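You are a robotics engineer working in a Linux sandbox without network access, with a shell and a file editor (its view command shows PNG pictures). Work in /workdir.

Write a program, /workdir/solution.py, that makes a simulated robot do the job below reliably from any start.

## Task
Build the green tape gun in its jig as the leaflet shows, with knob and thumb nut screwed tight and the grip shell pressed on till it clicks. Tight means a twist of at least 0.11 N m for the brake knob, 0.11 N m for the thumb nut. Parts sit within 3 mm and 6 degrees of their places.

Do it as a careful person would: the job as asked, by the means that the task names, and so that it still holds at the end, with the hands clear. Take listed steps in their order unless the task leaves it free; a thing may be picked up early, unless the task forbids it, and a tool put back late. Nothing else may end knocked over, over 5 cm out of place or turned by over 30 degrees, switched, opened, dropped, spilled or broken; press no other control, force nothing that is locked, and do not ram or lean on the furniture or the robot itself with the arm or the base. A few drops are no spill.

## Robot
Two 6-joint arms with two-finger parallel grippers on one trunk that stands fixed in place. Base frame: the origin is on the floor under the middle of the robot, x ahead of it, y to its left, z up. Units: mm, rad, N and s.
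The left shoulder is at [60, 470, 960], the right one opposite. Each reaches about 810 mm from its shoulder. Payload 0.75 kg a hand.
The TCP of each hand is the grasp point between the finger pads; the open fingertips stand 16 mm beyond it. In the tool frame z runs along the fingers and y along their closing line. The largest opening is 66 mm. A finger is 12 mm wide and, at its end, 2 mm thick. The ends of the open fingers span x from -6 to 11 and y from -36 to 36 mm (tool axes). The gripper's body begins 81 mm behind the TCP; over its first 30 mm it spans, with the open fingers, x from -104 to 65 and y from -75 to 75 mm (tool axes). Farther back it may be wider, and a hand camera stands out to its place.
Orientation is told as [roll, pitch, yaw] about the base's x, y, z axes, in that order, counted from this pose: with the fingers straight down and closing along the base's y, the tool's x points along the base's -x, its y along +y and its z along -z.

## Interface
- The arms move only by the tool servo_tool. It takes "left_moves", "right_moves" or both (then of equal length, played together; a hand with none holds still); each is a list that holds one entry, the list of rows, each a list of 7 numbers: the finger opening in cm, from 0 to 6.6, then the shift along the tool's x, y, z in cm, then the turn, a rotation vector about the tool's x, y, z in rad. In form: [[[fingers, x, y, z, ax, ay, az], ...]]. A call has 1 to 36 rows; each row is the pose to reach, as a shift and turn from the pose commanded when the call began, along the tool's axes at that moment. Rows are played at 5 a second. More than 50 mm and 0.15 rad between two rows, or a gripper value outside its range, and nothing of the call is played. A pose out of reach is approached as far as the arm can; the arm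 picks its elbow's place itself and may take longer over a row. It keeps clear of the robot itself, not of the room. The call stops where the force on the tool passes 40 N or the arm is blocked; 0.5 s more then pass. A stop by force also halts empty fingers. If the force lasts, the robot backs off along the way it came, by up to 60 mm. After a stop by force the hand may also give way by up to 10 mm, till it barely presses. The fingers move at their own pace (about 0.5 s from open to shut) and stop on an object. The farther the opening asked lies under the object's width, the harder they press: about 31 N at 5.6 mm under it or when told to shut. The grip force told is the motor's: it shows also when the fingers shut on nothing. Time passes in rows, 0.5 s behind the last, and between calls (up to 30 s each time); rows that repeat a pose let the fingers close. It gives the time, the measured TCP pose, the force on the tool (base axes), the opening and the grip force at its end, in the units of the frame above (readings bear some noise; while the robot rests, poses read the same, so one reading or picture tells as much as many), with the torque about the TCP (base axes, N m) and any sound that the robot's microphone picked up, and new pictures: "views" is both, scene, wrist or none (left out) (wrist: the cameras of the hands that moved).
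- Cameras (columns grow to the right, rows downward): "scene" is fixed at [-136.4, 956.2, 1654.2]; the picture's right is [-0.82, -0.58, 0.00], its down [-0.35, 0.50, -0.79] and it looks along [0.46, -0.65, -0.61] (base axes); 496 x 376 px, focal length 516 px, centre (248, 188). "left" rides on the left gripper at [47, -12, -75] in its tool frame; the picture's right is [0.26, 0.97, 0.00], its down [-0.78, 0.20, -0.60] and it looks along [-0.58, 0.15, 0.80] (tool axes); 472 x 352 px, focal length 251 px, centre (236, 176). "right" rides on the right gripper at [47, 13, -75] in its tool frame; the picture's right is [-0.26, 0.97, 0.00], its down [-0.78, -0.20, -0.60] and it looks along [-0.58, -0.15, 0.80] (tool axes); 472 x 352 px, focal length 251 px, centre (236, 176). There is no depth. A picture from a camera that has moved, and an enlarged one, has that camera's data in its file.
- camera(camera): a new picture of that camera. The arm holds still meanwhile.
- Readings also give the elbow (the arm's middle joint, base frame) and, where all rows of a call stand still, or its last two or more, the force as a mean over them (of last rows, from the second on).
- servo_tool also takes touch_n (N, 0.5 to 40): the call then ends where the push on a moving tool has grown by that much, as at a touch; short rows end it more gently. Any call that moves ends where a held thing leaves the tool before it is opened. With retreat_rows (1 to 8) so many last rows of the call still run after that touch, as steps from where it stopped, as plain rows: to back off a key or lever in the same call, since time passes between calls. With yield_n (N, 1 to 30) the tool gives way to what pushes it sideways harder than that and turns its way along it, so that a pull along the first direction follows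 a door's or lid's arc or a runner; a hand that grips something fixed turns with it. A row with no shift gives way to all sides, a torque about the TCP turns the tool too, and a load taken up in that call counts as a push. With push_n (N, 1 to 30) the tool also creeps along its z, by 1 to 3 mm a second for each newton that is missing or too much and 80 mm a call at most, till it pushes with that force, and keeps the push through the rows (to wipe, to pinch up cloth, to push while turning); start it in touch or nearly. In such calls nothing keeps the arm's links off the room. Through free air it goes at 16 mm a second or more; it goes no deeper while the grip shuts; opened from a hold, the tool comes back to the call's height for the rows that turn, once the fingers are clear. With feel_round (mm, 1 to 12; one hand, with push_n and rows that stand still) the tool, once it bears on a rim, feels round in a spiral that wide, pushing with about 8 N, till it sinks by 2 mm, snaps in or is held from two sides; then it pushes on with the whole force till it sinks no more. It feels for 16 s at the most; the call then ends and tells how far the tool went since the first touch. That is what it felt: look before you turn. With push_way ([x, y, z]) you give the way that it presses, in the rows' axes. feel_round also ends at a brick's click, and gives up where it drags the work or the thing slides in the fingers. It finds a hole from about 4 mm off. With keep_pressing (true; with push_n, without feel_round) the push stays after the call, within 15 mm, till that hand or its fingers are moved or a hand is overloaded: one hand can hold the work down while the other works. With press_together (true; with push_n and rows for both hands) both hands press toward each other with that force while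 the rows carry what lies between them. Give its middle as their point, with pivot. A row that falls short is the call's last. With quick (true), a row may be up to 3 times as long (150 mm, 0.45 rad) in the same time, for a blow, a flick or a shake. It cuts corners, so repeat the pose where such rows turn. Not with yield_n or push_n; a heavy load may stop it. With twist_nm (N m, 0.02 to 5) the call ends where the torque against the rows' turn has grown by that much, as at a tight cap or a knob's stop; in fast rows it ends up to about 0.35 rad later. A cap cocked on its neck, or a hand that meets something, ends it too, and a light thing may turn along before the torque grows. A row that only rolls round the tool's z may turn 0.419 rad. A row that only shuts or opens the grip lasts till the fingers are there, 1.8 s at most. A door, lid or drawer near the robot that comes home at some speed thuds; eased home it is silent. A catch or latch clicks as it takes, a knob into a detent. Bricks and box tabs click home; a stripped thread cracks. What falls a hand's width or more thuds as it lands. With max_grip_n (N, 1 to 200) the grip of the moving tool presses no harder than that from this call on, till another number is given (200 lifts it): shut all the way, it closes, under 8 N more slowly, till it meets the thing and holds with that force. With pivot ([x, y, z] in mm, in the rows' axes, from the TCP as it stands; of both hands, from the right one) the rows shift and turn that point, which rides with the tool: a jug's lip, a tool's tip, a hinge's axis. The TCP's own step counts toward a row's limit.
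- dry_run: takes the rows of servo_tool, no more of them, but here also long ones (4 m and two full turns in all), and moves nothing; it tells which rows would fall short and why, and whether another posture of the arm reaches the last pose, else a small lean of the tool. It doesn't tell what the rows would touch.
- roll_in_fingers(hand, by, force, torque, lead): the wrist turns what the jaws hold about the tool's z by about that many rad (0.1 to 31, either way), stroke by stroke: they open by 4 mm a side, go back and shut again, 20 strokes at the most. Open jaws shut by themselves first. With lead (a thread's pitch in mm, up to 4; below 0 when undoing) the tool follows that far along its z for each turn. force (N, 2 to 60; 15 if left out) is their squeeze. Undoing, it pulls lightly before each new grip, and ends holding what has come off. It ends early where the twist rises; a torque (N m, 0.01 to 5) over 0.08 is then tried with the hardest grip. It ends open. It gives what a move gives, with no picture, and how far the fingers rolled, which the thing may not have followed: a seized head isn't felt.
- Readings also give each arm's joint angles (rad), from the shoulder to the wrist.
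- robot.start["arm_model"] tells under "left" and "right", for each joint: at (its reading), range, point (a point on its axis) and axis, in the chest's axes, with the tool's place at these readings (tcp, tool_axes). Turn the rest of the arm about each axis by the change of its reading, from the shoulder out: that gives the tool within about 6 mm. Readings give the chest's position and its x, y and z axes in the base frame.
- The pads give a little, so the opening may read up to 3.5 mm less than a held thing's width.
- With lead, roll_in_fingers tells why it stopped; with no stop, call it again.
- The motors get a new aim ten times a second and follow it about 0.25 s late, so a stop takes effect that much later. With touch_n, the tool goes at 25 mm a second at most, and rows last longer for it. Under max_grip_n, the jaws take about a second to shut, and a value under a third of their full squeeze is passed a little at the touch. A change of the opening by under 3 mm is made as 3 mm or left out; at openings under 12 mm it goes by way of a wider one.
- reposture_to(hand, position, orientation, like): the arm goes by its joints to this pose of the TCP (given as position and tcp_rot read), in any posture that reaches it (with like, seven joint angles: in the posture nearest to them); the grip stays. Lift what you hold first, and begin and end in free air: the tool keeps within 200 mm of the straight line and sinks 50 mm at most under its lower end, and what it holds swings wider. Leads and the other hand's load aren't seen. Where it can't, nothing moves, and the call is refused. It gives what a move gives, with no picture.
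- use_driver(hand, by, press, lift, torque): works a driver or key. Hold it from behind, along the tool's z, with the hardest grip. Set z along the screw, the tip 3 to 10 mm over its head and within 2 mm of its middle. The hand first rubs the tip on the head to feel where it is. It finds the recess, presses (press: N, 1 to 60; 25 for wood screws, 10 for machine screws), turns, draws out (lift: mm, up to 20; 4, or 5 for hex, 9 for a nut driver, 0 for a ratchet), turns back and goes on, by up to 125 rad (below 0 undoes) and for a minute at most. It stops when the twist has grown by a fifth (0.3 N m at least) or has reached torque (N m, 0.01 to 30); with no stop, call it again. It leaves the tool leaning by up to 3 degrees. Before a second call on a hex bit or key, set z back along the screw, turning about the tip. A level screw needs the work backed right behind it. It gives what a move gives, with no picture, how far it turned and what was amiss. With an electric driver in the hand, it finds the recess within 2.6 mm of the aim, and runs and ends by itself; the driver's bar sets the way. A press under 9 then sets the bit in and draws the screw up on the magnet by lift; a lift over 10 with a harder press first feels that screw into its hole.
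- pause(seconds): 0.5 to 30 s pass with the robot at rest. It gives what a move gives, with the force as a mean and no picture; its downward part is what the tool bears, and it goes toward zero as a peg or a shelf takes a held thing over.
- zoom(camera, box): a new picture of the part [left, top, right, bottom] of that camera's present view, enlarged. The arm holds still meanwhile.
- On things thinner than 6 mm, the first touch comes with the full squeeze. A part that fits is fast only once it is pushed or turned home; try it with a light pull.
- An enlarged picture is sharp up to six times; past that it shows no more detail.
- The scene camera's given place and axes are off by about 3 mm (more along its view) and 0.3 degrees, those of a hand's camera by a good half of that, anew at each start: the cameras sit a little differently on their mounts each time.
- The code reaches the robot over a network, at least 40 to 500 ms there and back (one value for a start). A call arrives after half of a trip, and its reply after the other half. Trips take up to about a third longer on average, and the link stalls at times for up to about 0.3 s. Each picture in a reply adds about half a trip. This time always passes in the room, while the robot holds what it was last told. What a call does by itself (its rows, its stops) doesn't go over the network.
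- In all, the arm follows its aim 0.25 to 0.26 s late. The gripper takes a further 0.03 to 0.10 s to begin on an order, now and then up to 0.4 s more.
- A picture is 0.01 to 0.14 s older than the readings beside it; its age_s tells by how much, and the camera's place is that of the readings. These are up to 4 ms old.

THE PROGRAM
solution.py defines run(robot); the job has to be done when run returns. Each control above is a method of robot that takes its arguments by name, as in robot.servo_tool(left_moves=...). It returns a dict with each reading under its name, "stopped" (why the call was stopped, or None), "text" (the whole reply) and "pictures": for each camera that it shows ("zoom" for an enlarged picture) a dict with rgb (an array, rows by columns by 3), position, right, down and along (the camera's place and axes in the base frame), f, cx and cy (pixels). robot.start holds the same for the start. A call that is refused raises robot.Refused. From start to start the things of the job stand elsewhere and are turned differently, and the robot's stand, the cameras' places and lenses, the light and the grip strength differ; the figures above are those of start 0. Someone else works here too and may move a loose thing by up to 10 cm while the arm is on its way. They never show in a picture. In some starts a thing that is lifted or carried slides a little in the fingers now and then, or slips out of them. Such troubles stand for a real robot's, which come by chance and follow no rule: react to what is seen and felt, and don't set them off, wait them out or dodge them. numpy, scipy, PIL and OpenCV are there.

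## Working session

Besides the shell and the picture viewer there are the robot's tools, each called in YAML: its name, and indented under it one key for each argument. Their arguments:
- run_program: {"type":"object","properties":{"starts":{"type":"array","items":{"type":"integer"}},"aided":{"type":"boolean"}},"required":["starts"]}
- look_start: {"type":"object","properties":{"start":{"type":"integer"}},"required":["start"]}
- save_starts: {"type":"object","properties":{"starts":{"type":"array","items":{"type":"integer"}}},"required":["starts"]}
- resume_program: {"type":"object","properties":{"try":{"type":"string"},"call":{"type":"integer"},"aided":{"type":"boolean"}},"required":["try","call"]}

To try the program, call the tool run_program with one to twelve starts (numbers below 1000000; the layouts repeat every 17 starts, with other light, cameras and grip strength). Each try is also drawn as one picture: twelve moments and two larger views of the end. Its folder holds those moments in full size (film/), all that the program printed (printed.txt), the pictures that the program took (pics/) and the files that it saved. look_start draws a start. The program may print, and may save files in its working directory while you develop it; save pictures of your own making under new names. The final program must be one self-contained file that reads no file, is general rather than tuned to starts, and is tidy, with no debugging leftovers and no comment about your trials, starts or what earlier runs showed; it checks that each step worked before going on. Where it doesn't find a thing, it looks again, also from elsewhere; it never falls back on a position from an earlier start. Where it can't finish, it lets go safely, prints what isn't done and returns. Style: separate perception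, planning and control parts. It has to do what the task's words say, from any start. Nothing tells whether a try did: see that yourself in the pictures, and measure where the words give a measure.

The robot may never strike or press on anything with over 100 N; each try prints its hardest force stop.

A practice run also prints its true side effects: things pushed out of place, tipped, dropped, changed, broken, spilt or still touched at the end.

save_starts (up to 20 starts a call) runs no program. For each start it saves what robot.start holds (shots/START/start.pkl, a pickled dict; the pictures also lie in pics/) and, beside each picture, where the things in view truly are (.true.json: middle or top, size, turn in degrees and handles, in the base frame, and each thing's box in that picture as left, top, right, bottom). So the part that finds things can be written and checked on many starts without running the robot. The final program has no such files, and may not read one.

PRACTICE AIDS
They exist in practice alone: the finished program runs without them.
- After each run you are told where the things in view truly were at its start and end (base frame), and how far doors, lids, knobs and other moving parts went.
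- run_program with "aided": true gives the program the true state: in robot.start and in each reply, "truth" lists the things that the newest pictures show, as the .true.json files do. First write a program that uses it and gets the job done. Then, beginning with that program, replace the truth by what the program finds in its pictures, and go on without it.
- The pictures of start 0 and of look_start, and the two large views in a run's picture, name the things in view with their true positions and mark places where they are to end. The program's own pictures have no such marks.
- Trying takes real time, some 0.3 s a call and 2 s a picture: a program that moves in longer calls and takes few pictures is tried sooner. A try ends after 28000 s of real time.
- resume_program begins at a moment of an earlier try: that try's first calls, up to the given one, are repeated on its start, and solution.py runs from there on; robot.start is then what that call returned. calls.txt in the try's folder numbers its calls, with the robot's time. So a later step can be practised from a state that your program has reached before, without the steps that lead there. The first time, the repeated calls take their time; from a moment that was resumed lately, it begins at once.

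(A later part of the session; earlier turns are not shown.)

```bash
cd /workdir && cat src/25_models.py src/30_fit.py
```

```text
BOARD = (260.0, 700.0, 14.0)
BOARD_TOP = 754.0
PLATE = 3.0
POST_TOP = 55.0
POST_HEADING = 118.0
AXLE = np.array([45.6, 75.5])
MIDDLE_POST = np.array([-32.7, 25.3])
SQUARE_POST = MIDDLE_POST + 35.0 * rot_z(POST_HEADING)[:2, 0]
GUIDE_POST = MIDDLE_POST - 35.0 * rot_z(POST_HEADING)[:2, 0]
HANDLE = rigid(rot_z(-90), [41.9, -72.9, 27.0])


def handle_outline():
    along = np.r_[-55.8, np.linspace(-49, 49, 22), 55.8]
    front = np.c_[along, -15.5 - 1.23 * np.cos(2 * np.pi * (along - 2.0) / 27.7)]
    t = np.linspace(-1, 1, 9)
    back = np.c_[-55.8 * t, 17.0 - 1.1 * t - 2.0 * t ** 2]
    radii = np.zeros(len(front) + len(back))
    radii[[0, len(front) - 1, len(front), -1]] = 2.7
    return rounded(np.r_[front, back], radii, 2)


def post(centre, radius, shoulder, tip, top):
    return lathe([(radius, PLATE), (radius, shoulder), (tip, shoulder + 0.01),
                  (tip, top - 1.5), (tip - 1, top)], "steel", centre, 16)


def frame_solids():
    plate = [(78.4, 67.5), (66.4, 101.6), (31.3, 107.5), (-60.7, 67.6),
             (-52.5, 17.2), (-22.6, -20.7), (61.5, -20.7)]
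    peg = [(3, 0), (3, 5), (2, 6)]
    return [prism(rounded(plate, 7.6), 0, PLATE, "plate"),
            post(AXLE, 4, 66.2, 3, 78), post(MIDDLE_POST, 4, POST_TOP, 3, 74.4),
            post(GUIDE_POST, 3, POST_TOP, 2, 61.5),
            prism(rectangle(6.4, 6.4, SQUARE_POST, POST_HEADING), PLATE, POST_TOP, "steel"),
            lathe([(2, POST_TOP), (2, 60), (1, 61.5)], "steel", SQUARE_POST, 16),
            prism(rectangle(31.7, 9, (41.6, -11.6)), PLATE, 27.3, "plate"),
            decal(rectangle(36, 9, (11.6, 11.3), POST_HEADING), PLATE, "paper"),
            prism(handle_outline(), -13.8, 0, "green").moved(HANDLE),
            lathe(peg, "green", (34, 0), 12).moved(HANDLE),
            lathe(peg, "green", (-34, 0), 12).moved(HANDLE)]


def board_solids():
    blocks = [(29.6, 7.7, (74.5, 22.5), 78.9, 5.4), (29.6, 7.7, (-16.5, 91.7), 23.5, 5.4),
              (29.6, 7.7, (-61.2, 41.8), 98.9, 5.4), (29.6, 7.7, (-41.2, -4.5), 128.2, 5.4),
              (30, 15.3, (37.7, -103), 0, 11.7), (8, 15.3, (18.7, -103), 0, 20.5),
              (8, 15.3, (63, -103), 0, 20.5), (6, 6, (-45, -300), 0, 13),
              (40, 7.5, (25.6, -237), 0, 7.3), (40, 7.5, (25.6, -273), 0, 7.3)]
    pegs = [(2.8, (-60, -225)), (3.8, (-60, -160)), (3.6, (-75, 175))]
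    return ([prism(rectangle(*BOARD[:2]), -BOARD[2], 0, "wood"), decal(rectangle(12, 100, (-119, 288)), 0, "paper")]
            + [prism(rectangle(*block[:4]), 0, block[4], "blue") for block in blocks]
            + [lathe([(radius, 0), (radius, 13)], "blue", centre, 12) for radius, centre in pegs])


def bores(outline, height):
    return [decal(outline, height, "hole"), decal(outline, 0, "hole", -1)]


def part_solids():
    """Each part as it sits in the gun, with its origin under the middle of its bore."""
    hub = [(44, 0), (44, 2), (35, 2.01), (35, 48.5), (32, 48.51), (32, 2.5), (11, 2.51), (11, 61)]
    roll = [(38.1, 0), (41.2, 0), (51, 0), (51, 48), (41.2, 48), (38.1, 48), (38.1, 0)]
    return {
        "washer": [lathe([(17, 0), (17, 4)], "felt", sides=32)] + bores(circle(4.7), 4),
        "hub": [lathe(hub, "black", sides=48), decal(circle(4.4), 61, "hole")],
        "roll": [lathe(roll, ["open", "card", "red", "red", "red", "card", "card", "open"], sides=48)],
        "knob": [lathe([(14.6, 0), (14.6, 11.8), (14.2, 11.81), (14.2, 14), (12, 16)], "green", sides=32),
                 decal(circle(3.5), 0, "hole", -1)],
        "guide": [lathe([(7, 0), (7, 51.5)], "white")] + bores(circle(3.4), 51.5),
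        "rubber": [lathe([(14.3, 0), (15, 0.8), (15, 50.7), (14.3, 51.5)], "rubber", sides=32)]
        + bores(circle(4.4), 51.5),
        "wiper": [prism(rectangle(13.8, 13.8), 0, 51.5, "yellow"),
                  prism(rectangle(37.1, 1.4, (25.45, 0)), 2, 49.5, "yellow")] + bores(rectangle(7.5, 7.5), 51.5),
        "cheek": [prism(rounded(rectangle(98, 28), 7), 0, 7, "green")] + bores(circle(3.3, sides=16), 7)
        + bores(circle(2.3, (35, 0), 16), 7) + bores(circle(2.3, (-35, 0), 16), 7),
        "nut": [lathe([(6.9, 0), (6.9, 2.8), (12, 2.81), (12, 12)], "brass")] + bores(circle(3.4), 12),
        "shell": [prism(handle_outline(), 0, 14.2, "green"), decal(rectangle(69.5, 15.7, (7.7, 0)), 14.2, "rubber")],
    }


FINGER_SECTIONS = [(-81, -20, 20, 8.5, 28), (-62, -22, 22, 7, 28), (-53, -28.5, 29.5, 6, 28),
                   (-46, -28, 27, 5.5, 27.5), (-35, -20.1, 18.4, 5.2, 24.8), (16, -1.4, 8.7, 0, 1)]
HAND_BOXES = [((-21, -75, -105), (22, 75, -81)), ((-36, -36, -142), (36, 36, -95)),
              ((-104, -40, -148), (-36, 40, -105)), ((-28, -28, -235), (28, 28, -140)),
              ((22, -34, -100), (65, 34, -68))]
CAMERA_MOUNTS = {"left": rigid(rotation(np.radians([-31.14, -23.97, 72.45])), [47.2, -12.4, -74.6]),
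                 "right": rigid(rotation(np.radians([-25.64, -33.36, 100.78])), [47.1, 12.6, -75.4])}


def finger_solids(opening):
    """Both fingers in the tool frame; only the tapering tips have trustworthy edges."""
    solids = []
    for side in (1, -1):
        rings = [level(np.array([[high, outer], [low, outer], [low, inner], [high, inner]])[::side]
                       * [1, side] + [0, side * opening / 2], z)
                 for z, low, high, inner, outer in FINGER_SECTIONS]
        solids += [Solid(rings[-2:], ["open", "finger", "finger"]), Solid(rings[:-1], "finger", False)]
    return solids


def hand_solids(opening):
    boxes = [prism(rectangle(*np.subtract(high, low)[:2], np.add(high, low)[:2] / 2), low[2], high[2], "finger", False)
             for low, high in HAND_BOXES]
    return finger_solids(opening) + boxes


FRAME_MESH = Mesh(frame_solids())
BOARD_MESH = Mesh(board_solids(), 2.0)


class Part:
    """A part's shape and looks, where it goes, and the turns that leave it the same."""

    def __init__(self, name, colour, seat, is_round=True, twins=()):
        self.name, self.colour, self.seat, self.round = name, colour, seat, is_round
        self.mesh = Mesh(part_solids()[name], 1.0)
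        self.height = np.ptp(self.mesh.corners[:, 2])
        middle = rigid(None, UP * self.mesh.centre[2])
        self.twins = [np.eye(4)] + [middle @ rigid(turn) @ inverse(middle) for turn in twins]
        points, normals, colours = self.mesh.surface(self.mesh.radius / 6)
        own = colours == COLOUR_NAMES.index(colour)
        self.patches, self.patch_normals = points[own], normals[own]
        self.patch_area = (self.mesh.radius / 6) ** 2


def seat_at(centre, z, heading=0.0):
    return rigid(rot_z(heading), [*centre, z])


FLIP = (rot_x(180),)
PARTS = {part.name: part for part in (
    Part("washer", "felt", seat_at(AXLE, PLATE), twins=FLIP),
    Part("hub", "black", seat_at(AXLE, PLATE + 4)),
    Part("roll", "red", seat_at(AXLE, PLATE + 6), twins=FLIP),
    Part("knob", "green", seat_at(AXLE, PLATE + 65)),
    Part("guide", "white", seat_at(GUIDE_POST, PLATE), twins=FLIP),
    Part("rubber", "rubber", seat_at(MIDDLE_POST, PLATE), twins=FLIP),
    Part("wiper", "yellow", seat_at(SQUARE_POST, PLATE, POST_HEADING), False, FLIP),
    Part("cheek", "green", seat_at(MIDDLE_POST, POST_TOP, POST_HEADING), False, (rot_z(180), rot_x(180), rot_y(180))),
    Part("nut", "brass", seat_at(MIDDLE_POST, POST_TOP + 7)),
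    Part("shell", "green", HANDLE, False))}


# ======================================================================
# Perception: fitting models to the edges in pictures
# ======================================================================


def certainty(mm, degrees):
    """An information matrix from standard deviations along the work's axes."""
    spread = np.r_[np.broadcast_to(mm, 3), np.radians(np.broadcast_to(degrees, 3))]
    return np.diag(1.0 / spread ** 2)


# Shades of each colour against the board's wood: brightness, red over green and
# green over blue, then their spreads (hundredths of a natural logarithm).
SHADES = {
    "wood": [(-75, 0, 4, 47, 3, 8), (-20, 0, 1, 25, 3, 4), (0, 0, 0, 12, 2, 3)],
    "table": [(-114, -27, -42, 23, 4, 3), (-56, -21, -38, 23, 3, 3), (-106, -14, -29, 60, 5, 7)],
    "green": [(-96, -83, 32, 30, 25, 9), (-45, -92, 23, 15, 10, 5), (-20, -55, 12, 25, 18, 9)],
    "red": [(-118, 89, -2, 29, 17, 9), (-117, 68, 14, 18, 12, 5), (-46, 82, -9, 20, 19, 8)],
    "yellow": [(-55, 8, 110, 35, 3, 16), (-19, 7, 90, 17, 3, 18), (10, 4, 40, 20, 3, 15)],
    "brass": [(-90, 10, 51, 52, 6, 20), (-33, 9, 62, 33, 3, 8), (38, -2, 0, 16, 4, 24)],
    "black": [(-202, -6, -25, 17, 4, 5), (-150, -2, -5, 40, 4, 10), (-99, -13, -25, 49, 3, 3)],
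    "rubber": [(-144, -1, 1, 25, 3, 7), (-102, -8, -16, 39, 5, 6), (-65, -12, -25, 21, 2, 3)],
    "white": [(-41, -2, -2, 25, 3, 6), (-2, -6, -13, 15, 2, 3), (21, -9, -19, 18, 2, 4)],
    "felt": [(-65, -9, -11, 25, 3, 4), (3, -8, -15, 22, 4, 5), (21, -10, -16, 9, 2, 2)],
}
TINT_AXES = np.array([[1, 1, 1], [3, -3, 0], [0, 3, -3]], np.float32) / 3
TINT_LOW, TINT_STEP, TINT_COUNT = np.float32([-260, -140, -60]), np.float32([10, 2, 2]), (34, 141, 106)


def colour_tables():
    """For every tint, the log odds of each colour against the board and the table."""
    axes = [low + step * np.arange(count) for low, step, count in zip(TINT_LOW, TINT_STEP, TINT_COUNT)]
    density = {name: 0.0 for name in SHADES}
    for name, shades in SHADES.items():
        for shade in shades:
            bells = [np.exp(-0.5 * ((axis - mean) / spread) ** 2) / spread
                     for axis, mean, spread in zip(axes, shade[:3], shade[3:])]
            density[name] += np.einsum("i,j,k->ijk", *bells).ravel()
    ground = 0.4 * (density["wood"] + density["table"]) + 0.02 * sum(density.values())
    return {name: np.float32(np.clip(np.log((density[name] + 1e-6) / (ground + 3e-6)), -2, 2)) for name in SHADES}


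COLOUR_ODDS = colour_tables()


class Placed:
    """A camera or a body: its pose, and what was believed of it beforehand."""

    def __init__(self, pose, prior=None, mesh=None, name=""):
        self.pose = pose.copy()
        self.expected = pose.copy()
        self.prior = prior
        self.mesh = mesh
        self.name = name
        self.spread = None


class Shot:
    """One picture, with the camera it was taken by."""

    def __init__(self, picture, camera):
        self.height, self.width = picture["rgb"].shape[:2]
        self.f = picture["f"]
        self.middle = np.array([picture["cx"], picture["cy"]]) - 0.5
        self.camera = camera
        self.log = np.log(picture["rgb"].astype(np.float32) + 18.0)
        self.free = np.ones((self.height, self.width), np.uint8)
        self.blockers = []
        self.fields = {}
        self.wood = None

    def cover(self, solids):
        """Leave out the pixels behind solids given in the camera's frame."""
        for solid in solids:
            for band in zip(solid.rings, solid.rings[1:]):
                outline = cv2.convexHull(np.round(self.project(np.concatenate(band))).astype(np.int32))
                cv2.fillConvexPoly(self.free, outline, 0)
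        size = 2 * int(1.5 + self.f / 200) + 1
        self.free = cv2.erode(self.free, np.ones((size, size), np.uint8))

    def project(self, points):
        """Pixels of points given in the camera's frame."""
        return self.f * points[..., :2] / np.maximum(points[..., 2:], 1.0) + self.middle

    def pixels(self, points):
        """Pixels of points given in the work's frame."""
        return self.project(apply(inverse(self.camera.pose), points))

    def rays(self, pixels):
        pixels = np.asarray(pixels, float)
        return np.concatenate([(pixels - self.middle) / self.f, np.ones(pixels.shape[:-1] + (1,))], -1)

    def inside(self, pixels, margin=3):
        bounded = np.clip(pixels, margin, np.array([self.width, self.height]) - 1 - margin)
        whole = np.round(bounded).astype(int)
        return (bounded == pixels).all(-1) & (self.free[whole[..., 1], whole[..., 0]] > 0)

    def edge_field(self, blur):
        """How surely an edge runs through each pixel, with its direction doubled."""
        if blur not in self.fields:
            smooth = cv2.GaussianBlur(self.log, (0, 0), 0.9)
            gx, gy = cv2.Sobel(smooth, -1, 1, 0) / 8, cv2.Sobel(smooth, -1, 0, 1) / 8
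            xx, yy, xy = (gx * gx).sum(2), (gy * gy).sum(2), (gx * gy).sum(2)
            field = np.dstack([xx - yy, 2 * xy]) * (self.free / (xx + yy + 0.002))[..., None]
            self.fields[blur] = cv2.GaussianBlur(field, (0, 0), blur)
        return self.fields[blur]

    def wood_tint(self, where=True):
        """The tint of the wood in this picture, or None if little of it shows."""
        tints = cv2.blur(self.log, (3, 3)) @ TINT_AXES.T
        woody = (np.abs(tints - [5.0, 0.05, 0.25]) < [0.6, 0.09, 0.11]).all(2) & (self.free > 0) & where
        return np.percentile(tints[woody], [60, 50, 50], axis=0).diagonal() if woody.sum() > 1500 else None

    def tints(self):
        if "tints" not in self.fields:
            self.fields["tints"] = cv2.GaussianBlur(self.log, (0, 0), 0.8) @ TINT_AXES.T - np.float32(self.wood)
        return self.fields["tints"]

    def colour_odds(self, colour):
        """For each pixel, the log odds of that colour against the background."""
        if colour not in self.fields:
            cells = np.round((100 * self.tints() - TINT_LOW) / TINT_STEP).astype(int)
            cells = np.ravel_multi_index(np.moveaxis(cells, -1, 0), TINT_COUNT, mode="clip")
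            self.fields[colour] = COLOUR_ODDS[colour][cells] * self.free
        return self.fields[colour]

    def sweep(self, image, points, centres):
        """The image's values at the points, shifted by each of the centres (camera's frame)."""
        x, y, z = np.float32(centres).T[:, :, None] + np.float32(points).T[:, None]
        z = np.float32(self.f) / np.maximum(z, 1)
        return cv2.remap(image, x * z + np.float32(self.middle[0]), y * z + np.float32(self.middle[1]), cv2.INTER_LINEAR)

    def edge_normals(self, points, tangents):
        """Pixels and doubled normals of edge points given in the camera's frame."""
        pixels = self.project(points)
        dx, dy = np.moveaxis(unit(self.project(points + 0.1 * tangents) - pixels), -1, 0)
        return pixels, np.stack([dy * dy - dx * dx, -2 * dx * dy], -1)

    def relative(self, body):
        return inverse(self.camera.pose) @ body.pose

    def sample(self, image, pixels, border=cv2.BORDER_CONSTANT):
        places = pixels.reshape(len(pixels), -1, 2).astype(np.float32)
        values = cv2.remap(image, places, None, cv2.INTER_LINEAR, borderMode=border)
        return values.reshape(pixels.shape[:-1] + image.shape[2:])


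def cast(shot, rays, bodies):
    """Depth, body and colour of the first surface along each ray."""
    depth = np.full(len(rays), np.inf)
    owner = np.full(len(rays), -1)
    colour = np.zeros(len(rays), int)
    directions = unit(rays)
    for number, body in enumerate(bodies):
        pose, mesh = shot.relative(body), body.mesh
        centre = apply(pose, mesh.centre)
        near = np.flatnonzero(centre @ centre - np.maximum(directions @ centre, 0) ** 2 < mesh.radius ** 2)
        if not len(near):
            continue
        a, b, c = apply(pose, mesh.corners)[mesh.triangles].transpose(1, 0, 2)
        walls = np.array([np.cross(b, a), np.cross(c, b), np.cross(a, c)])
        volume = (walls[0] * c).sum(1)
        facing = np.flatnonzero(volume > 0)
        walls = walls[:, facing]
        some = rays[near].astype(np.float32)
        hit = some @ walls[0].T.astype(np.float32) >= 0
        hit &= some @ walls[1].T.astype(np.float32) >= 0
        hit &= some @ walls[2].T.astype(np.float32) >= 0
        ray, face = np.nonzero(hit)
        reach = volume[facing][face] / np.maximum((rays[near][ray] * walls.sum(0)[face]).sum(1), 1e-9)
        order = np.argsort(-reach)
        ray, face, reach = near[ray[order]], facing[face[order]], reach[order]
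        nearer = reach < depth[ray]
        ray = ray[nearer]
        depth[ray], owner[ray], colour[ray] = reach[nearer], number, mesh.colours[face[nearer]]
    return depth, owner, colour


def visible_edges(shot, body, others, spacing=5.0, limit=450):
    """Indices of the body's edge points that show in the shot, and their spacing in pixels."""
    pose, mesh = shot.relative(body), body.mesh
    ids = mesh.edges_facing(inverse(pose)[:3, 3])
    points = apply(pose, mesh.points[ids])
    pixels = shot.project(points)
    keep = shot.inside(pixels) & (points[:, 2] > 20)
    ids, points, pixels = ids[keep], points[keep], pixels[keep]
    while True:
        cells = (pixels // spacing).astype(int) @ [1, 1000]
        kept = np.unique(cells, return_index=True)[1]
        if len(kept) <= 2 * limit:
            break
        spacing *= 1.3
    ids, points = ids[kept], points[kept]
    depth = cast(shot, points / points[:, 2:], [body] + shot.blockers + [b for b in others if b is not body])[0]
    return ids[depth > points[:, 2] - 1.2], spacing


class Trace:
    """The picture's edges found beside a body's projected edge points."""

    PEAKS = 4

    def __init__(self, shot, body, others, reach, limit=450):
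        self.shot, self.body = shot, body
        self.ids, self.spacing = visible_edges(shot, body, others, limit=limit)
        self.points = body.mesh.points[self.ids]
        self.support = np.zeros(len(self.ids))
        if not len(self.ids):
            return
        pose = shot.relative(body)
        self.pixels = shot.project(apply(pose, self.points))
        along = unit(shot.project(apply(pose, self.points + 0.1 * body.mesh.tangents[self.ids])) - self.pixels)
        self.across = along[:, ::-1] * [1, -1]
        steps = np.arange(-int(reach) - 3, int(reach) + 4)
        line = self.pixels[:, None] + steps[:, None] * self.across[:, None]
        band = line[:, :, None] + np.array([-2.0, -1.0, 0.0, 1.0, 2.0])[:, None] * along[:, None, None]
        profile = shot.sample(shot.log, band, cv2.BORDER_REPLICATE).mean(2)
        slope = gaussian_filter1d(profile, 1.0, axis=1, order=1)
        grey = slope.mean(2)
        strength = np.sqrt(grey ** 2 + 2.0 * ((slope - grey[..., None]) ** 2).sum(2))
        left, mid, right = strength[:, :-2], strength[:, 1:-1], strength[:, 2:]
        peak = (mid > left) & (mid >= right) & shot.inside(line[:, 1:-1], 1)
        offset = steps[1:-1] + 0.5 * (left - right) / np.minimum(left - 2 * mid + right, -1e-9)
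        weight = peak * mid ** 2 / (mid ** 2 + 0.035 ** 2)
        rank = np.argsort(-weight * np.exp(-0.5 * (steps[1:-1] / reach) ** 2), axis=1)[:, :self.PEAKS]
        self.weights = np.take_along_axis(weight, rank, 1)
        self.offsets = np.clip(np.take_along_axis(offset, rank, 1), -reach - 3, reach + 3)
        self.equations(1.0)

    def equations(self, blur):
        """Weighted residuals (pixels) and their gradients by the body's place."""
        shot = self.shot
        world = apply(self.body.pose, self.points)
        local = apply(inverse(shot.camera.pose), world)
        moved = ((shot.project(local) - self.pixels) * self.across).sum(1)
        misses = self.offsets - moved[:, None]
        odds = self.weights * np.exp(-0.5 * (misses / blur) ** 2)
        total = odds.sum(1)
        self.support = total / (total + 0.15)
        residual = (odds * misses).sum(1) / (total + 1e-12)
        depth = np.maximum(local[:, 2:], 1.0)
        slope = np.c_[self.across, -(self.across * local[:, :2]).sum(1, keepdims=True) / depth] * shot.f / depth
        return world, slope @ shot.camera.pose[:3, :3].T, residual, self.support


def adjust(traces, blurs):
    """Move every camera and body that has a prior so that the edges agree."""
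    traces = [t for t in traces if len(t.ids)]
    free = list({id(n): n for t in traces for n in (t.body, t.shot.camera) if n.prior is not None}.values())
    slots = {id(n): slice(6 * i, 6 * i + 6) for i, n in enumerate(free)}
    for blur in blurs:
        normal, pull = np.zeros((6 * len(free),) * 2), np.zeros(6 * len(free))
        for node in free:
            normal[slots[id(node)], slots[id(node)]] = node.prior
            pull[slots[id(node)]] = node.prior @ difference(node.expected, node.pose)
        for trace in traces:
            world, slope, residual, weight = trace.equations(blur)
            rows = np.zeros((len(world), len(pull)))
            for node, sign in ((trace.body, 1), (trace.shot.camera, -1)):
                if id(node) in slots:
                    rows[:, slots[id(node)]] = sign * np.c_[slope, np.cross(world - node.pose[:3, 3], slope)]
            weighted = rows * (weight / (2.0 + blur ** 2))[:, None]
            normal += weighted.T @ rows
            pull += weighted.T @ residual
        if not free:
            return
        step = np.linalg.solve(normal, pull)
        for node in free:
            node.pose = nudged(node.pose, step[slots[id(node)]])
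    for node in free:
        node.spread = np.linalg.inv(normal)[slots[id(node)], slots[id(node)]]


def fit(shots, bodies, others=(), reach=10.0, limit=450):
    """Fit from coarse to fine; returns the last traces."""
    everything = list(bodies) + [b for b in others if b not in bodies]
    while True:
        traces = [Trace(s, b, everything, reach, limit) for s in shots for b in bodies]
        last = reach <= 3.0
        adjust(traces, np.geomspace(reach / 2, 0.8 if last else reach / 4.5, 5))
        if last:
            return traces
        reach = max(reach / 2, 3.0)


def swing_camera(shot, bodies, degrees):
    """Turn a roughly known camera to where most of the bodies' edges match."""
    points, tangents = [], []
    for body in bodies:
        ids, pose = visible_edges(shot, body, bodies, limit=200)[0], shot.relative(body)
        points.append(apply(pose, body.mesh.points[ids]))
        tangents.append(body.mesh.tangents[ids] @ pose[:3, :3].T)
    points, tangents = np.concatenate(points), np.concatenate(tangents)
    if len(points) < 20:
        return
    middle = unit(unit(points).mean(0))
    across = unit(np.cross([0, 1, 0], middle))
    axes = np.array([across, np.cross(middle, across), middle])
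    for span, step, blur in ((degrees, 0.8, 2.5), (0.8, 0.27, 1.0)):
        steps = np.arange(-span, span + 0.01, step)
        turns = Rotation.from_rotvec(grid(steps, steps, steps[::2]) @ axes, degrees=True).as_matrix()
        turns = turns.astype(np.float32)
        normals = shot.edge_normals(points, tangents)[1]
        pixels = shot.project(points.astype(np.float32) @ turns.transpose(0, 2, 1))
        turn = turns[(shot.sample(shot.edge_field(blur), pixels) * normals).sum((1, 2)).argmax()]
        points, tangents = points @ turn.T, tangents @ turn.T
        shot.camera.pose = shot.camera.pose @ rigid(rotation(-rotation_vector(turn)))


def support_of(traces):
    """The share of the traced edge points that found an edge; zero if there are hardly any."""
    support = np.concatenate([trace.support for trace in traces])
    return support.mean() if len(support) > 8 else 0.0
```

```bash
cd /workdir && cat src/35_search.py src/40_calibration.py src/45_scene.py
```

```text
# ======================================================================
# Perception: finding the board and the parts
# ======================================================================

TABLE_TOP = -BOARD[2]
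PLAN_STEP = 4.0
PLAN_X, PLAN_Y = np.arange(-300, 400, PLAN_STEP), np.arange(-600, 600, PLAN_STEP)
ALIKE = [("green",), ("red",), ("yellow", "brass", "paper"), ("black", "rubber"), ("white", "felt", "paper", "card")]


def thinned(indices, count):
    return indices[np.linspace(0, len(indices) - 1, min(count, len(indices))).astype(int)]


def plan_view(shot, image, z, xs=PLAN_X, ys=PLAN_Y):
    """The image laid out on a level plane; what the shot does not see is zero."""
    view = inverse(shot.camera.pose)
    rows, columns = apply(view, grid(xs, [0], [z])), np.outer(ys, view[:3, 1])
    ahead = rows[:, 2:] + columns[:, 2] > 20
    values = shot.sweep(image, columns, rows)
    values[~ahead] = 0
    return values


def plan_cells(points):
    """Columns and rows of points in a plan view, as OpenCV wants them."""
    return np.round((points[..., 1::-1] - [PLAN_Y[0], PLAN_X[0]]) / PLAN_STEP).astype(np.int32)


def plan_vote(shots, images, z):
    """The mean of the images over the shots that see each cell, shrunk where few do."""
    seen = sum(plan_view(shot, shot.free, z).astype(np.float32) for shot in shots)
    return sum(plan_view(shot, image, z) for shot, image in zip(shots, images)) / (seen + 1)


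def disc(diameter):
    return cv2.getStructuringElement(cv2.MORPH_ELLIPSE, (2 * int(diameter / 2) + 1,) * 2)


def find_leaflet(shots):
    """The leaflet's stand as a wedge rising from its front edge; None if there is none."""
    bright = [np.float32((s.tints()[..., 0] > -0.75) & (np.abs(s.tints()[..., 2] + 0.18) < 0.1)) * s.free for s in shots]
    paper = np.uint8(plan_vote(shots, bright, TABLE_TOP) > 0.3)
    paper[PLAN_X < BOARD[0] / 2] = 0
    paper = cv2.morphologyEx(cv2.morphologyEx(paper, cv2.MORPH_CLOSE, np.ones((1, 9))), cv2.MORPH_OPEN, np.ones((1, 21)))
    _, labels, stats, _ = cv2.connectedComponentsWithStats(paper)
    if len(stats) < 2 or stats[1:, cv2.CC_STAT_AREA].max() * PLAN_STEP ** 2 < 8000:
        return None
    paper = labels == 1 + stats[1:, cv2.CC_STAT_AREA].argmax()
    front = np.c_[PLAN_X[paper.argmax(0)] - PLAN_STEP / 2, PLAN_Y][paper.any(0)]
    near = front[:, 0] < np.median(front[:, 0]) + 25
    for tolerance in (20, 10, 8):
        line = np.polyfit(front[near, 1], front[near, 0], 1)
        near = np.abs(np.polyval(line, front[:, 1]) - front[:, 0]) < tolerance
    low, high = front[near, 1].min() - 3, front[near, 1].max() + 3
    section = np.array([[0, 0], [230, 0], [230, 290]])
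    pose = rigid(rot_z(-np.degrees(np.arctan(line[0]))) @ rot_x(90), [np.polyval(line, high), high, TABLE_TOP])
    return Placed(pose, None, Mesh([prism(section, 0, high - low, "paper", False)]), "leaflet")


def find_clutter(shots, bodies):
    """Plan of other things that stand beside the board, known by their warm colours."""
    images = []
    for shot in shots:
        tints = shot.tints()
        warm = np.float32((tints[..., 0] > -1.75) & ((tints[..., 2] > -0.06) | (tints[..., 1] > 0.1))) * shot.free
        for body in bodies:
            corners = apply(shot.relative(body), body.mesh.corners)
            if corners[:, 2].min() > 20:
                cv2.fillConvexPoly(warm, cv2.convexHull(np.int32(shot.project(corners))), 0)
        images.append(warm)
    clutter = np.uint8(np.maximum(plan_vote(shots, images, 0), plan_vote(shots, images, 20)) > 0.48)
    return cv2.morphologyEx(clutter, cv2.MORPH_OPEN, disc(5))


def find_board(shots):
    """The board's rough pose, from its wood and the frame's green handle; None if not seen."""
    step, half = 6.0, 66
    xs, ys = np.arange(-640, 640, step), np.arange(-760, 760, step)
    view = np.zeros((len(xs), len(ys), 2), np.float32)
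    for shot in shots:
        view[..., 0] += plan_view(shot, np.sign(shot.colour_odds("wood")), 0, xs, ys)
        view[..., 1] += plan_view(shot, np.maximum(shot.colour_odds("green"), 0), HANDLE[2, 3], xs, ys)
    best = (0.0, None)
    for yaw in np.arange(0, 360, 3.0):
        pattern = np.zeros((2 * half + 1, 2 * half + 1, 2), np.float32)
        for outline, weights in ((rectangle(BOARD[0] + 50, BOARD[1] + 50), (-1, 0)), (rectangle(*BOARD[:2]), (1, 0)),
                                 (frame_solids()[0].rings[0, :, :2], (-2, 0)),
                                 (apply(HANDLE, level(rectangle(130, 50), 0))[:, :2], (0, 3))):
            corners = outline @ rot_z(yaw)[:2, :2].T / step + half
            cv2.fillPoly(pattern, [np.round(corners[:, ::-1]).astype(np.int32)], weights)
        scores = cv2.matchTemplate(view, pattern, cv2.TM_CCORR)
        i, j = np.unravel_index(scores.argmax(), scores.shape)
        if scores[i, j] > best[0]:
            best = (scores[i, j], rigid(rot_z(yaw), [xs[i + half], ys[j + half], 0]))
    return best[1] if best[0] * step ** 2 > 0.3 * BOARD[0] * BOARD[1] else None


def edge_evidence(shot, mesh, turn, centres, blur=1.6):
    """Length of matching edges (mm) for the turned mesh with its centre at each place."""
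    view = inverse(shot.camera.pose)
    centres, turn = apply(view, centres), view[:3, :3] @ turn
    middle = centres.mean(0)
    facing = mesh.edges_facing(mesh.centre - middle @ turn)
    ids = thinned(facing, 100)
    points = (mesh.points[ids] - mesh.centre) @ turn.T
    normals = shot.edge_normals(points + middle, mesh.tangents[ids] @ turn.T)[1]
    values = shot.sweep(shot.edge_field(blur), points, centres)
    return values.reshape(len(centres), -1) @ np.float32(normals).ravel() * len(facing) * mesh.spacing / len(ids)


def colour_evidence(shot, part, turn, centres):
    """Area of matching colour, over the part's radius so that it weighs like edges do."""
    view = inverse(shot.camera.pose)
    centres, turn = apply(view, centres), view[:3, :3] @ turn
    shares = -part.patch_normals @ (unit(centres.mean(0)) @ turn)
    facing = np.flatnonzero(shares > 0.1)
    if not len(facing):
        return np.zeros(len(centres))
    ids = thinned(facing, 60)
    odds = shot.sweep(shot.colour_odds(part.colour), (part.patches[ids] - part.mesh.centre) @ turn.T, centres)
    return odds @ shares[ids] * part.patch_area * len(facing) / len(ids) / part.mesh.radius


def resting_turns(part):
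    """Rotations in which a part may lie: on any face, level or propped up."""
    if part.round:
        ups = [rot_y(-tilt)[:, 2] for tilt in np.arange(0, 91 if len(part.twins) > 1 else 181, 15)]
    else:
        broad = np.eye(3)[np.ptp(part.mesh.corners, axis=0).argmin()]
        ups = [rotation_between(UP, broad) @ rot_z(turn) @ rot_y(tilt) @ UP
               for tilt, step in ((16, 60), (31, 45)) for turn in range(0, 360, step)]
        for up in np.r_[np.eye(3), -np.eye(3)]:
            if not any(np.allclose(twin[:3, :3] @ up, other) for twin in part.twins for other in ups):
                ups.append(up)
    step = min(30.0, np.degrees(12.0 / part.mesh.radius))
    return [rot_z(yaw) @ rotation_between(up, UP) for up in ups
            for yaw in ([0] if part.round and abs(up[2]) > 0.99 else np.arange(0, 360, step))]


def best_views(shots, point, count):
    """Near shots that see the point, from directions as different as can be."""
    left = [s for s in shots if s.inside(s.pixels(point), 8) and apply(inverse(s.camera.pose), point)[2] > 40]
    chosen = []
    while left and len(chosen) < count:
        def worth(shot):
            sight = shot.camera.pose[:3, 3] - point
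            apart = min([angle_between(sight, s.camera.pose[:3, 3] - point) for s in chosen] + [25])
            around = shot.inside(shot.pixels(point + level(circle(25, sides=8), 0))).mean()
            return (5 + apart) * around ** 2 * np.sqrt(shot.f) / np.linalg.norm(sight)
        chosen.append(max(left, key=worth))
        left.remove(chosen[-1])
    return chosen


def likely_places(part, shots, others, count):
    """Places over the table where a patch of the part's colour and size shows best."""
    explained = np.zeros((len(PLAN_X), len(PLAN_Y)), np.uint8)
    alike = [COLOUR_NAMES.index(name) for group in ALIKE if part.colour in group for name in group]
    for other in others:
        faces = np.isin(other.mesh.colours, alike) | (other.name == "leaflet")
        for corners in plan_cells(apply(other.pose, other.mesh.corners))[other.mesh.triangles[faces]]:
            cv2.fillConvexPoly(explained, corners, 1)
    explained = cv2.dilate(explained, disc(3)) > 0
    images = [np.maximum(shot.colour_odds(part.colour), -0.5) for shot in shots]
    width = np.sort(np.ptp(part.mesh.corners, axis=0))[1] / PLAN_STEP
    levels = np.arange(TABLE_TOP + 7, part.height + 10, max(10.0, part.height / 4))
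    layers = []
    for z in levels:
        odds = plan_vote(shots, images, z)
        around = cv2.GaussianBlur(np.maximum(odds, 0), (0, 0), 1.2 * part.mesh.radius / PLAN_STEP)
        layers.append(cv2.GaussianBlur(np.where(explained, np.minimum(odds, -0.2), odds), (0, 0), width / 3) - 1.3 * around)
    odds, places = np.max(layers, 0), []
    odds[PLAN_X > 230] = odds[:, np.abs(PLAN_Y) > 530] = -1
    while len(places) < count and odds.max() > -0.05:
        i, j = np.unravel_index(odds.argmax(), odds.shape)
        places.append(np.array([PLAN_X[i], PLAN_Y[j], levels[np.argmax([layer[i, j] for layer in layers])]]))
        cv2.circle(odds, (int(j), int(i)), int((part.mesh.radius + 10) / PLAN_STEP), -1.0, -1)
    return places


def appraise(part, body, shots, others):
    """How much speaks for the part being there, and the share of its edges that are found."""
    traces = [Trace(shot, body, others, 3, 150) for shot in shots]
    total = 0.0
    for shot, trace in zip(shots, traces):
        if not len(trace.ids):
            continue
        scale = np.linalg.norm(shot.relative(body)[:3, 3]) / shot.f
        low, high = trace.pixels.min(0) - 6 / scale, trace.pixels.max(0) + 6 / scale
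        pixels = grid(*np.linspace(low, high, 26).T)
        _, owner, colour = cast(shot, shot.rays(pixels), [body] + shot.blockers + list(others))
        odds = shot.sample(shot.colour_odds(part.colour), pixels)
        own = (owner == 0) & (colour == COLOUR_NAMES.index(part.colour))
        beside = (owner != 0) & (colour != COLOUR_NAMES.index(part.colour))
        matching = odds[own].sum() - 0.4 * np.maximum(odds[beside], 0).sum()
        total += matching * np.prod(high - low) / len(pixels) * scale ** 2 / part.mesh.radius
        total += 3 * (trace.support - 0.55).sum() * trace.spacing * scale
    return total, support_of(traces)


def settle_on(part, body, shots, others, reach=6):
    """Fit a loose part; of two poses that match alike, the level one is kept."""
    fit(shots, [body], others, reach, 150)
    results = [(*appraise(part, body, shots, others), body)]
    face = np.abs(body.pose[2, :3]).argmax()
    lying = part.round and face != 2
    up = body.pose[:3, :3] @ (body.pose[2, :3] * [1, 1, 0] if lying else np.eye(3)[face] * body.pose[2, face])
    if angle_between(up, UP) < 20:
        centre = apply(body.pose, part.mesh.centre)
        turn = rotation_between(up, UP) @ body.pose[:3, :3]
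        flat = Placed(rigid(turn, centre - turn @ part.mesh.centre), certainty(4, [0.2, 0.2, 10]), part.mesh, part.name)
        fit(shots, [flat], others, 4, 150)
        score, support = appraise(part, flat, shots, others)
        results.append((score + 0.03 * abs(score), support, flat))
    score, support, body = max(results, key=lambda result: result[0])
    return score + 0.04 * abs(score) * body.pose[2, 2] * (len(part.twins) == 1), support, body


def rank_turns(part, shots, trials, blur):
    """For each (turn, centres), the best centre; sorted by evidence, level poses favoured."""
    ranked = []
    for turn, centres in trials:
        scores = sum(colour_evidence(shot, part, turn, centres) + blur * edge_evidence(shot, part.mesh, turn, centres, blur)
                     for shot in shots)
        ranked.append((scores.max() + 0.1 * abs(scores.max()) * is_level(turn), turn, centres[scores.argmax()]))
    return sorted(ranked, key=lambda entry: -entry[0])


def is_level(turn):
    return np.abs(turn[2]).max() > 0.99


def search_near(part, shots, place, others, span, turns):
    """The best pose for a part lying within span of the place: (score, support, body)."""
    mesh = part.mesh
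    steps = np.linspace(-span, span, 2 * int(span / max(4.5, mesh.radius / 10)) + 1)
    floor = grid(place[0] + steps, place[1] + steps, [TABLE_TOP, 0])
    ranked = rank_turns(part, shots[:3], [(turn, floor - UP * ((mesh.corners - mesh.centre) @ turn[2]).min())
                                          for turn in turns], 3.0)
    cube = grid(*[np.linspace(-1, 1, 5)] * 3) * [5, 5, 8]
    ranked = rank_turns(part, shots, [(turn, centre + cube) for _, turn, centre in ranked[:4 + len(turns) // 12]], 1.6)
    bodies = [Placed(rigid(turn, centre - turn @ mesh.centre), certainty(5, 10), mesh, part.name)
              for _, turn, centre in ranked[:2]]
    return max((settle_on(part, body, shots, others) for body in bodies), key=lambda entry: entry[0])


def search_fully(part, shots, place, others, span):
    """Like search_near, in every resting turn and either way up."""
    results = [search_near(part, shots, place, others, span, resting_turns(part))]
    centre = apply(results[0][2].pose, part.mesh.centre)
    if not is_level(results[0][2].pose[:3, :3]):
        results.append(search_near(part, shots, centre, others, 14, [t for t in resting_turns(part) if is_level(t)]))
    best = max(results, key=lambda entry: entry[0])
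    results += [settle_on(part, body, shots, others, 4) for body in look_alikes(part, best[2])]
    return max(results, key=lambda entry: entry[0])


def look_alikes(part, body):
    """The same body end over end, where that makes a difference."""
    middle = rigid(None, part.mesh.centre)
    turns = [] if len(part.twins) > 1 else [rot_x(180)] if part.round else [rot_x(180), rot_y(180), rot_z(180)]
    return [Placed(body.pose @ middle @ rigid(turn) @ inverse(middle), certainty(3, 8), part.mesh, part.name)
            for turn in turns]


def find_part(part, shots, others):
    """Look for a part all over the table; None if nothing matches well."""
    level_turns = [turn for turn in resting_turns(part) if is_level(turn)]
    span, glances = 8 + 0.3 * part.mesh.radius, []
    for place in likely_places(part, shots, others, 3 if part.mesh.radius > 45 else 6):
        views = best_views(shots, place, 4)
        if views:
            score, _, body = search_near(part, views, place, others, span, level_turns)
            glances.append((score / (len(views) + 0.7), place, views))
    glances.sort(key=lambda entry: -entry[0])
    results = []
    for glance, place, views in glances[:2]:
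        if not results or glance > 0.6 * results[0][0]:
            score, support, body = search_fully(part, views, place, others, span)
            results.append((score / (len(views) + 0.7), support, body))
    _, support, body = max(results, key=lambda entry: entry[0], default=(0, 0, None))
    return body if support > 0.5 else None


def fit_mount(mount, views):
    """Fit a camera's place on its hand to the fingers in (picture, opening) pairs."""
    pairs = [(Shot(picture, mount), Placed(np.eye(4), None, Mesh(finger_solids(opening)))) for picture, opening in views]
    shifts = grid(*[np.arange(-6, 6.1, 1.0)] * 3)
    scores = sum(edge_evidence(shot, body.mesh, np.eye(3), body.mesh.centre - shifts) for shot, body in pairs)
    mount.pose = shifted(mount.pose, shifts[scores.argmax()])
    for reach in (5, 3):
        adjust([Trace(shot, body, [], reach) for shot, body in pairs], np.geomspace(reach / 2, 0.8, 5))


SIDES = ("left", "right")


class Calibration:
    """Where the hands truly are, learnt from what their cameras see of the work.

    The unknowns are the base's place and, for each arm, the joints' zeros,
    their bending under load and the place of the TCP.
    """

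    ARM_SPREAD = np.r_[np.radians([1, 1, 1, 2, 2, 2]), np.radians([0, 1.5, 2, 6, 6, 0]), 1.5, 1.5, 1.5]
    SPREAD = np.r_[30, 30, 10, np.radians([0.3, 0.3, 3]), ARM_SPREAD, ARM_SPREAD]
    SCATTER = np.linalg.inv(certainty(1.0, 0.25))

    def __init__(self, start):
        self.linkages = {side: Linkage(side, start) for side in SIDES}
        self.mounts = {side: Placed(CAMERA_MOUNTS[side], certainty(1.5, 0.25)) for side in SIDES}
        self.anchor(rigid(None, [530.0, 0.0, BOARD_TOP]))

    def anchor(self, board):
        """Start afresh from a rough pose of the board in the base frame."""
        self.board = board
        self.values = np.zeros(len(self.SPREAD))
        self.covariance = np.eye(len(self.SPREAD))
        self.sightings = []

    def _unpack(self, side, values):
        values = (self.values if values is None else values) * self.SPREAD
        own = values[6:].reshape(2, -1)[SIDES.index(side)]
        return inverse(nudged(self.board, values[:6])), own[:6], own[6:12], rigid(None, own[12:])

    @property
    def base(self):
        return self._unpack(SIDES[0], None)[0]

    def tool(self, side, joints, values=None):
        base, zeros, bending, tip = self._unpack(side, values)
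        linkage = self.linkages[side]
        return base @ linkage.forward(joints + zeros + bending * linkage.loads(joints)) @ tip

    def joints(self, side, poses, near=None):
        """The readings at which the hand truly has these poses."""
        base, zeros, bending, tip = self._unpack(side, None)
        linkage = self.linkages[side]
        joints = linkage.solve(inverse(base) @ poses @ inverse(tip), near) - zeros
        return joints - bending * linkage.loads(joints)

    def _slopes(self, side, joints):
        """Camera poses at the readings, and their twists by each unknown."""
        poses = np.array([self.tool(side, joints, self.values + step) @ self.mounts[side].pose
                          for step in np.r_[np.zeros((1, len(self.values))), 1e-3 * np.eye(len(self.values))]])
        turn = poses[1:, ..., :3, :3] @ np.swapaxes(poses[0, ..., :3, :3], -1, -2)
        twists = np.concatenate([poses[1:, ..., :3, 3] - poses[0, ..., :3, 3], turn[..., [2, 0, 1], [1, 2, 0]]], -1)
        return poses[0], np.moveaxis(twists, 0, -1) / 1e-3

    def camera(self, side, joints):
        pose, slopes = self._slopes(side, joints)
        return Placed(pose, np.linalg.inv(slopes @ self.covariance @ slopes.T + 2 * self.SCATTER))

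    def learn(self, side, joints, camera):
        """Take in a camera whose pose was fitted to the work."""
        seen = np.linalg.inv(camera.spread) - camera.prior + certainty(100, 30)
        pose = nudged(camera.pose, np.linalg.solve(seen, camera.prior @ difference(camera.pose, camera.expected)))
        self.sightings.append((side, joints, pose, np.linalg.inv(np.linalg.inv(seen) + self.SCATTER)))
        for _ in range(3 if len(self.sightings) < 12 else 1):
            self._solve()

    def _solve(self):
        normal, pull = np.eye(len(self.values)), -self.values
        for side in SIDES:
            own = [s[1:] for s in self.sightings if s[0] == side]
            if not own:
                continue
            poses, slopes = self._slopes(side, np.array([s[0] for s in own]))
            for (_, seen, weight), pose, slope in zip(own, poses, slopes):
                miss = difference(seen, pose)
                expected = np.linalg.inv(np.linalg.inv(weight) + slope @ self.covariance @ slope.T)
                weight = weight / (1 + miss @ expected @ miss / 25)
                normal += slope.T @ weight @ slope
                pull = pull + slope.T @ weight @ miss
        self.covariance = np.linalg.inv(normal)
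        self.values = self.values + self.covariance @ pull


class Scene:
    """What is known to be where on the table."""

    def __init__(self):
        self.fixed = [Placed(np.eye(4), None, BOARD_MESH, "board"), Placed(np.eye(4), None, FRAME_MESH, "frame")]
        self.bodies = {body.name: body for body in self.fixed}
        self.clutter = np.zeros((0, 3))

    def put(self, part, pose):
        self.bodies[part.name] = Placed(pose, None, part.mesh, part.name)

    def others(self, name=None):
        return [body for body in self.bodies.values() if body.name != name]

    def clouds(self, without=None):
        """Points on everything that stands above the table and the board."""
        clouds = [apply(body.pose, body.mesh.cloud) for body in self.others(without) if body.name != "board"]
        return clouds + [BOARD_MESH.cloud[BOARD_MESH.cloud[:, 2] > 1], self.clutter]

    def note_surroundings(self, shots):
        """Find the leaflet, which the search for parts has to leave out."""
        leaflet = find_leaflet(shots)
        if leaflet is not None:
            self.bodies[leaflet.name] = leaflet

    def note_clutter(self, shots):
        """Put walls round the unknown things that stand beside the board."""
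        plan = find_clutter(shots, self.others())
        plan[np.ix_(np.abs(PLAN_X) < BOARD[0] / 2 + 25, np.abs(PLAN_Y) < BOARD[1] / 2 + 25)] = 0
        plan[PLAN_X < 0] = 0
        rows, columns = np.nonzero(plan - cv2.erode(plan, disc(3)))
        outline = np.c_[PLAN_X[rows], PLAN_Y[columns]]
        self.clutter = np.concatenate([level(outline, z) for z in np.arange(TABLE_TOP, 80, 6)])


class Eyes:
    """Takes pictures with the hands' cameras and works out where they were taken from."""

    def __init__(self, robot, calibration, scene):
        self.robot, self.calibration, self.scene = robot, calibration, scene
        self.woods = {side: np.array([5.0, 0.05, 0.25]) for side in SIDES}

    def picture(self, side):
        return self.robot.camera(camera=side)["pictures"][side]

    def enlarged(self, side, shot, focus, radius):
        """A zoom on the ball round the focus, or None if it fills the picture anyway."""
        size = np.array([shot.width, shot.height])
        half = size / size[1] * max(shot.f * radius / np.linalg.norm(focus - shot.camera.pose[:3, 3]), size[1] / 10)
        if half[1] > 0.38 * size[1]:
            return None
        centre = np.clip(shot.pixels(focus), half, size - half)
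        box = np.round(np.r_[centre - half, centre + half]).astype(int).tolist()
        return self.robot.zoom(camera=side, box=box)["pictures"]["zoom"]

    def shot(self, side, picture, camera, width):
        shot = Shot(picture, camera)
        shot.cover([solid.moved(inverse(self.calibration.mounts[side].pose)) for solid in finger_solids(width)])
        shot.wood = self.woods[side]
        return shot

    def register(self, side, joints, shots):
        """Fit the shots' common camera to the board and the frame; True if they showed well."""
        camera = shots[0].camera
        doubt = np.degrees(np.sqrt(np.trace(np.linalg.inv(camera.prior)[3:, 3:])))
        if doubt > 1:
            swing_camera(shots[0], self.scene.fixed, min(7, 2.5 * doubt))
        traces = fit(shots[:1], self.scene.fixed, self.scene.others(), 8)
        if len(shots) > 1:
            traces = fit(shots, self.scene.fixed, self.scene.others(), 4)
        if support_of(traces) < 0.5 or sum(len(trace.ids) for trace in traces) < 40:
            camera.pose = camera.expected
            return False
        self.calibration.learn(side, joints, camera)
        return True

    def look(self, arm, focus=None, radius=None, blockers=()):
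        """Shots from where the arm is, enlarged round the focus too; tells the arm where it truly is."""
        side = arm.side
        camera = self.calibration.camera(side, arm.joints)
        shots = [self.shot(side, self.picture(side), camera, arm.width)]
        zoom = None if focus is None else self.enlarged(side, shots[0], focus, radius)
        if zoom is not None:
            shots.append(self.shot(side, zoom, camera, arm.width))
        for shot in shots:
            shot.blockers = list(blockers)
        self.register(side, arm.joints, shots)
        arm.seen_at(camera.pose @ inverse(self.calibration.mounts[side].pose))
        camera.prior = None
        for shot in shots:
            shot.blockers = [body for body in blockers if body.name not in PARTS]
        return shots
```

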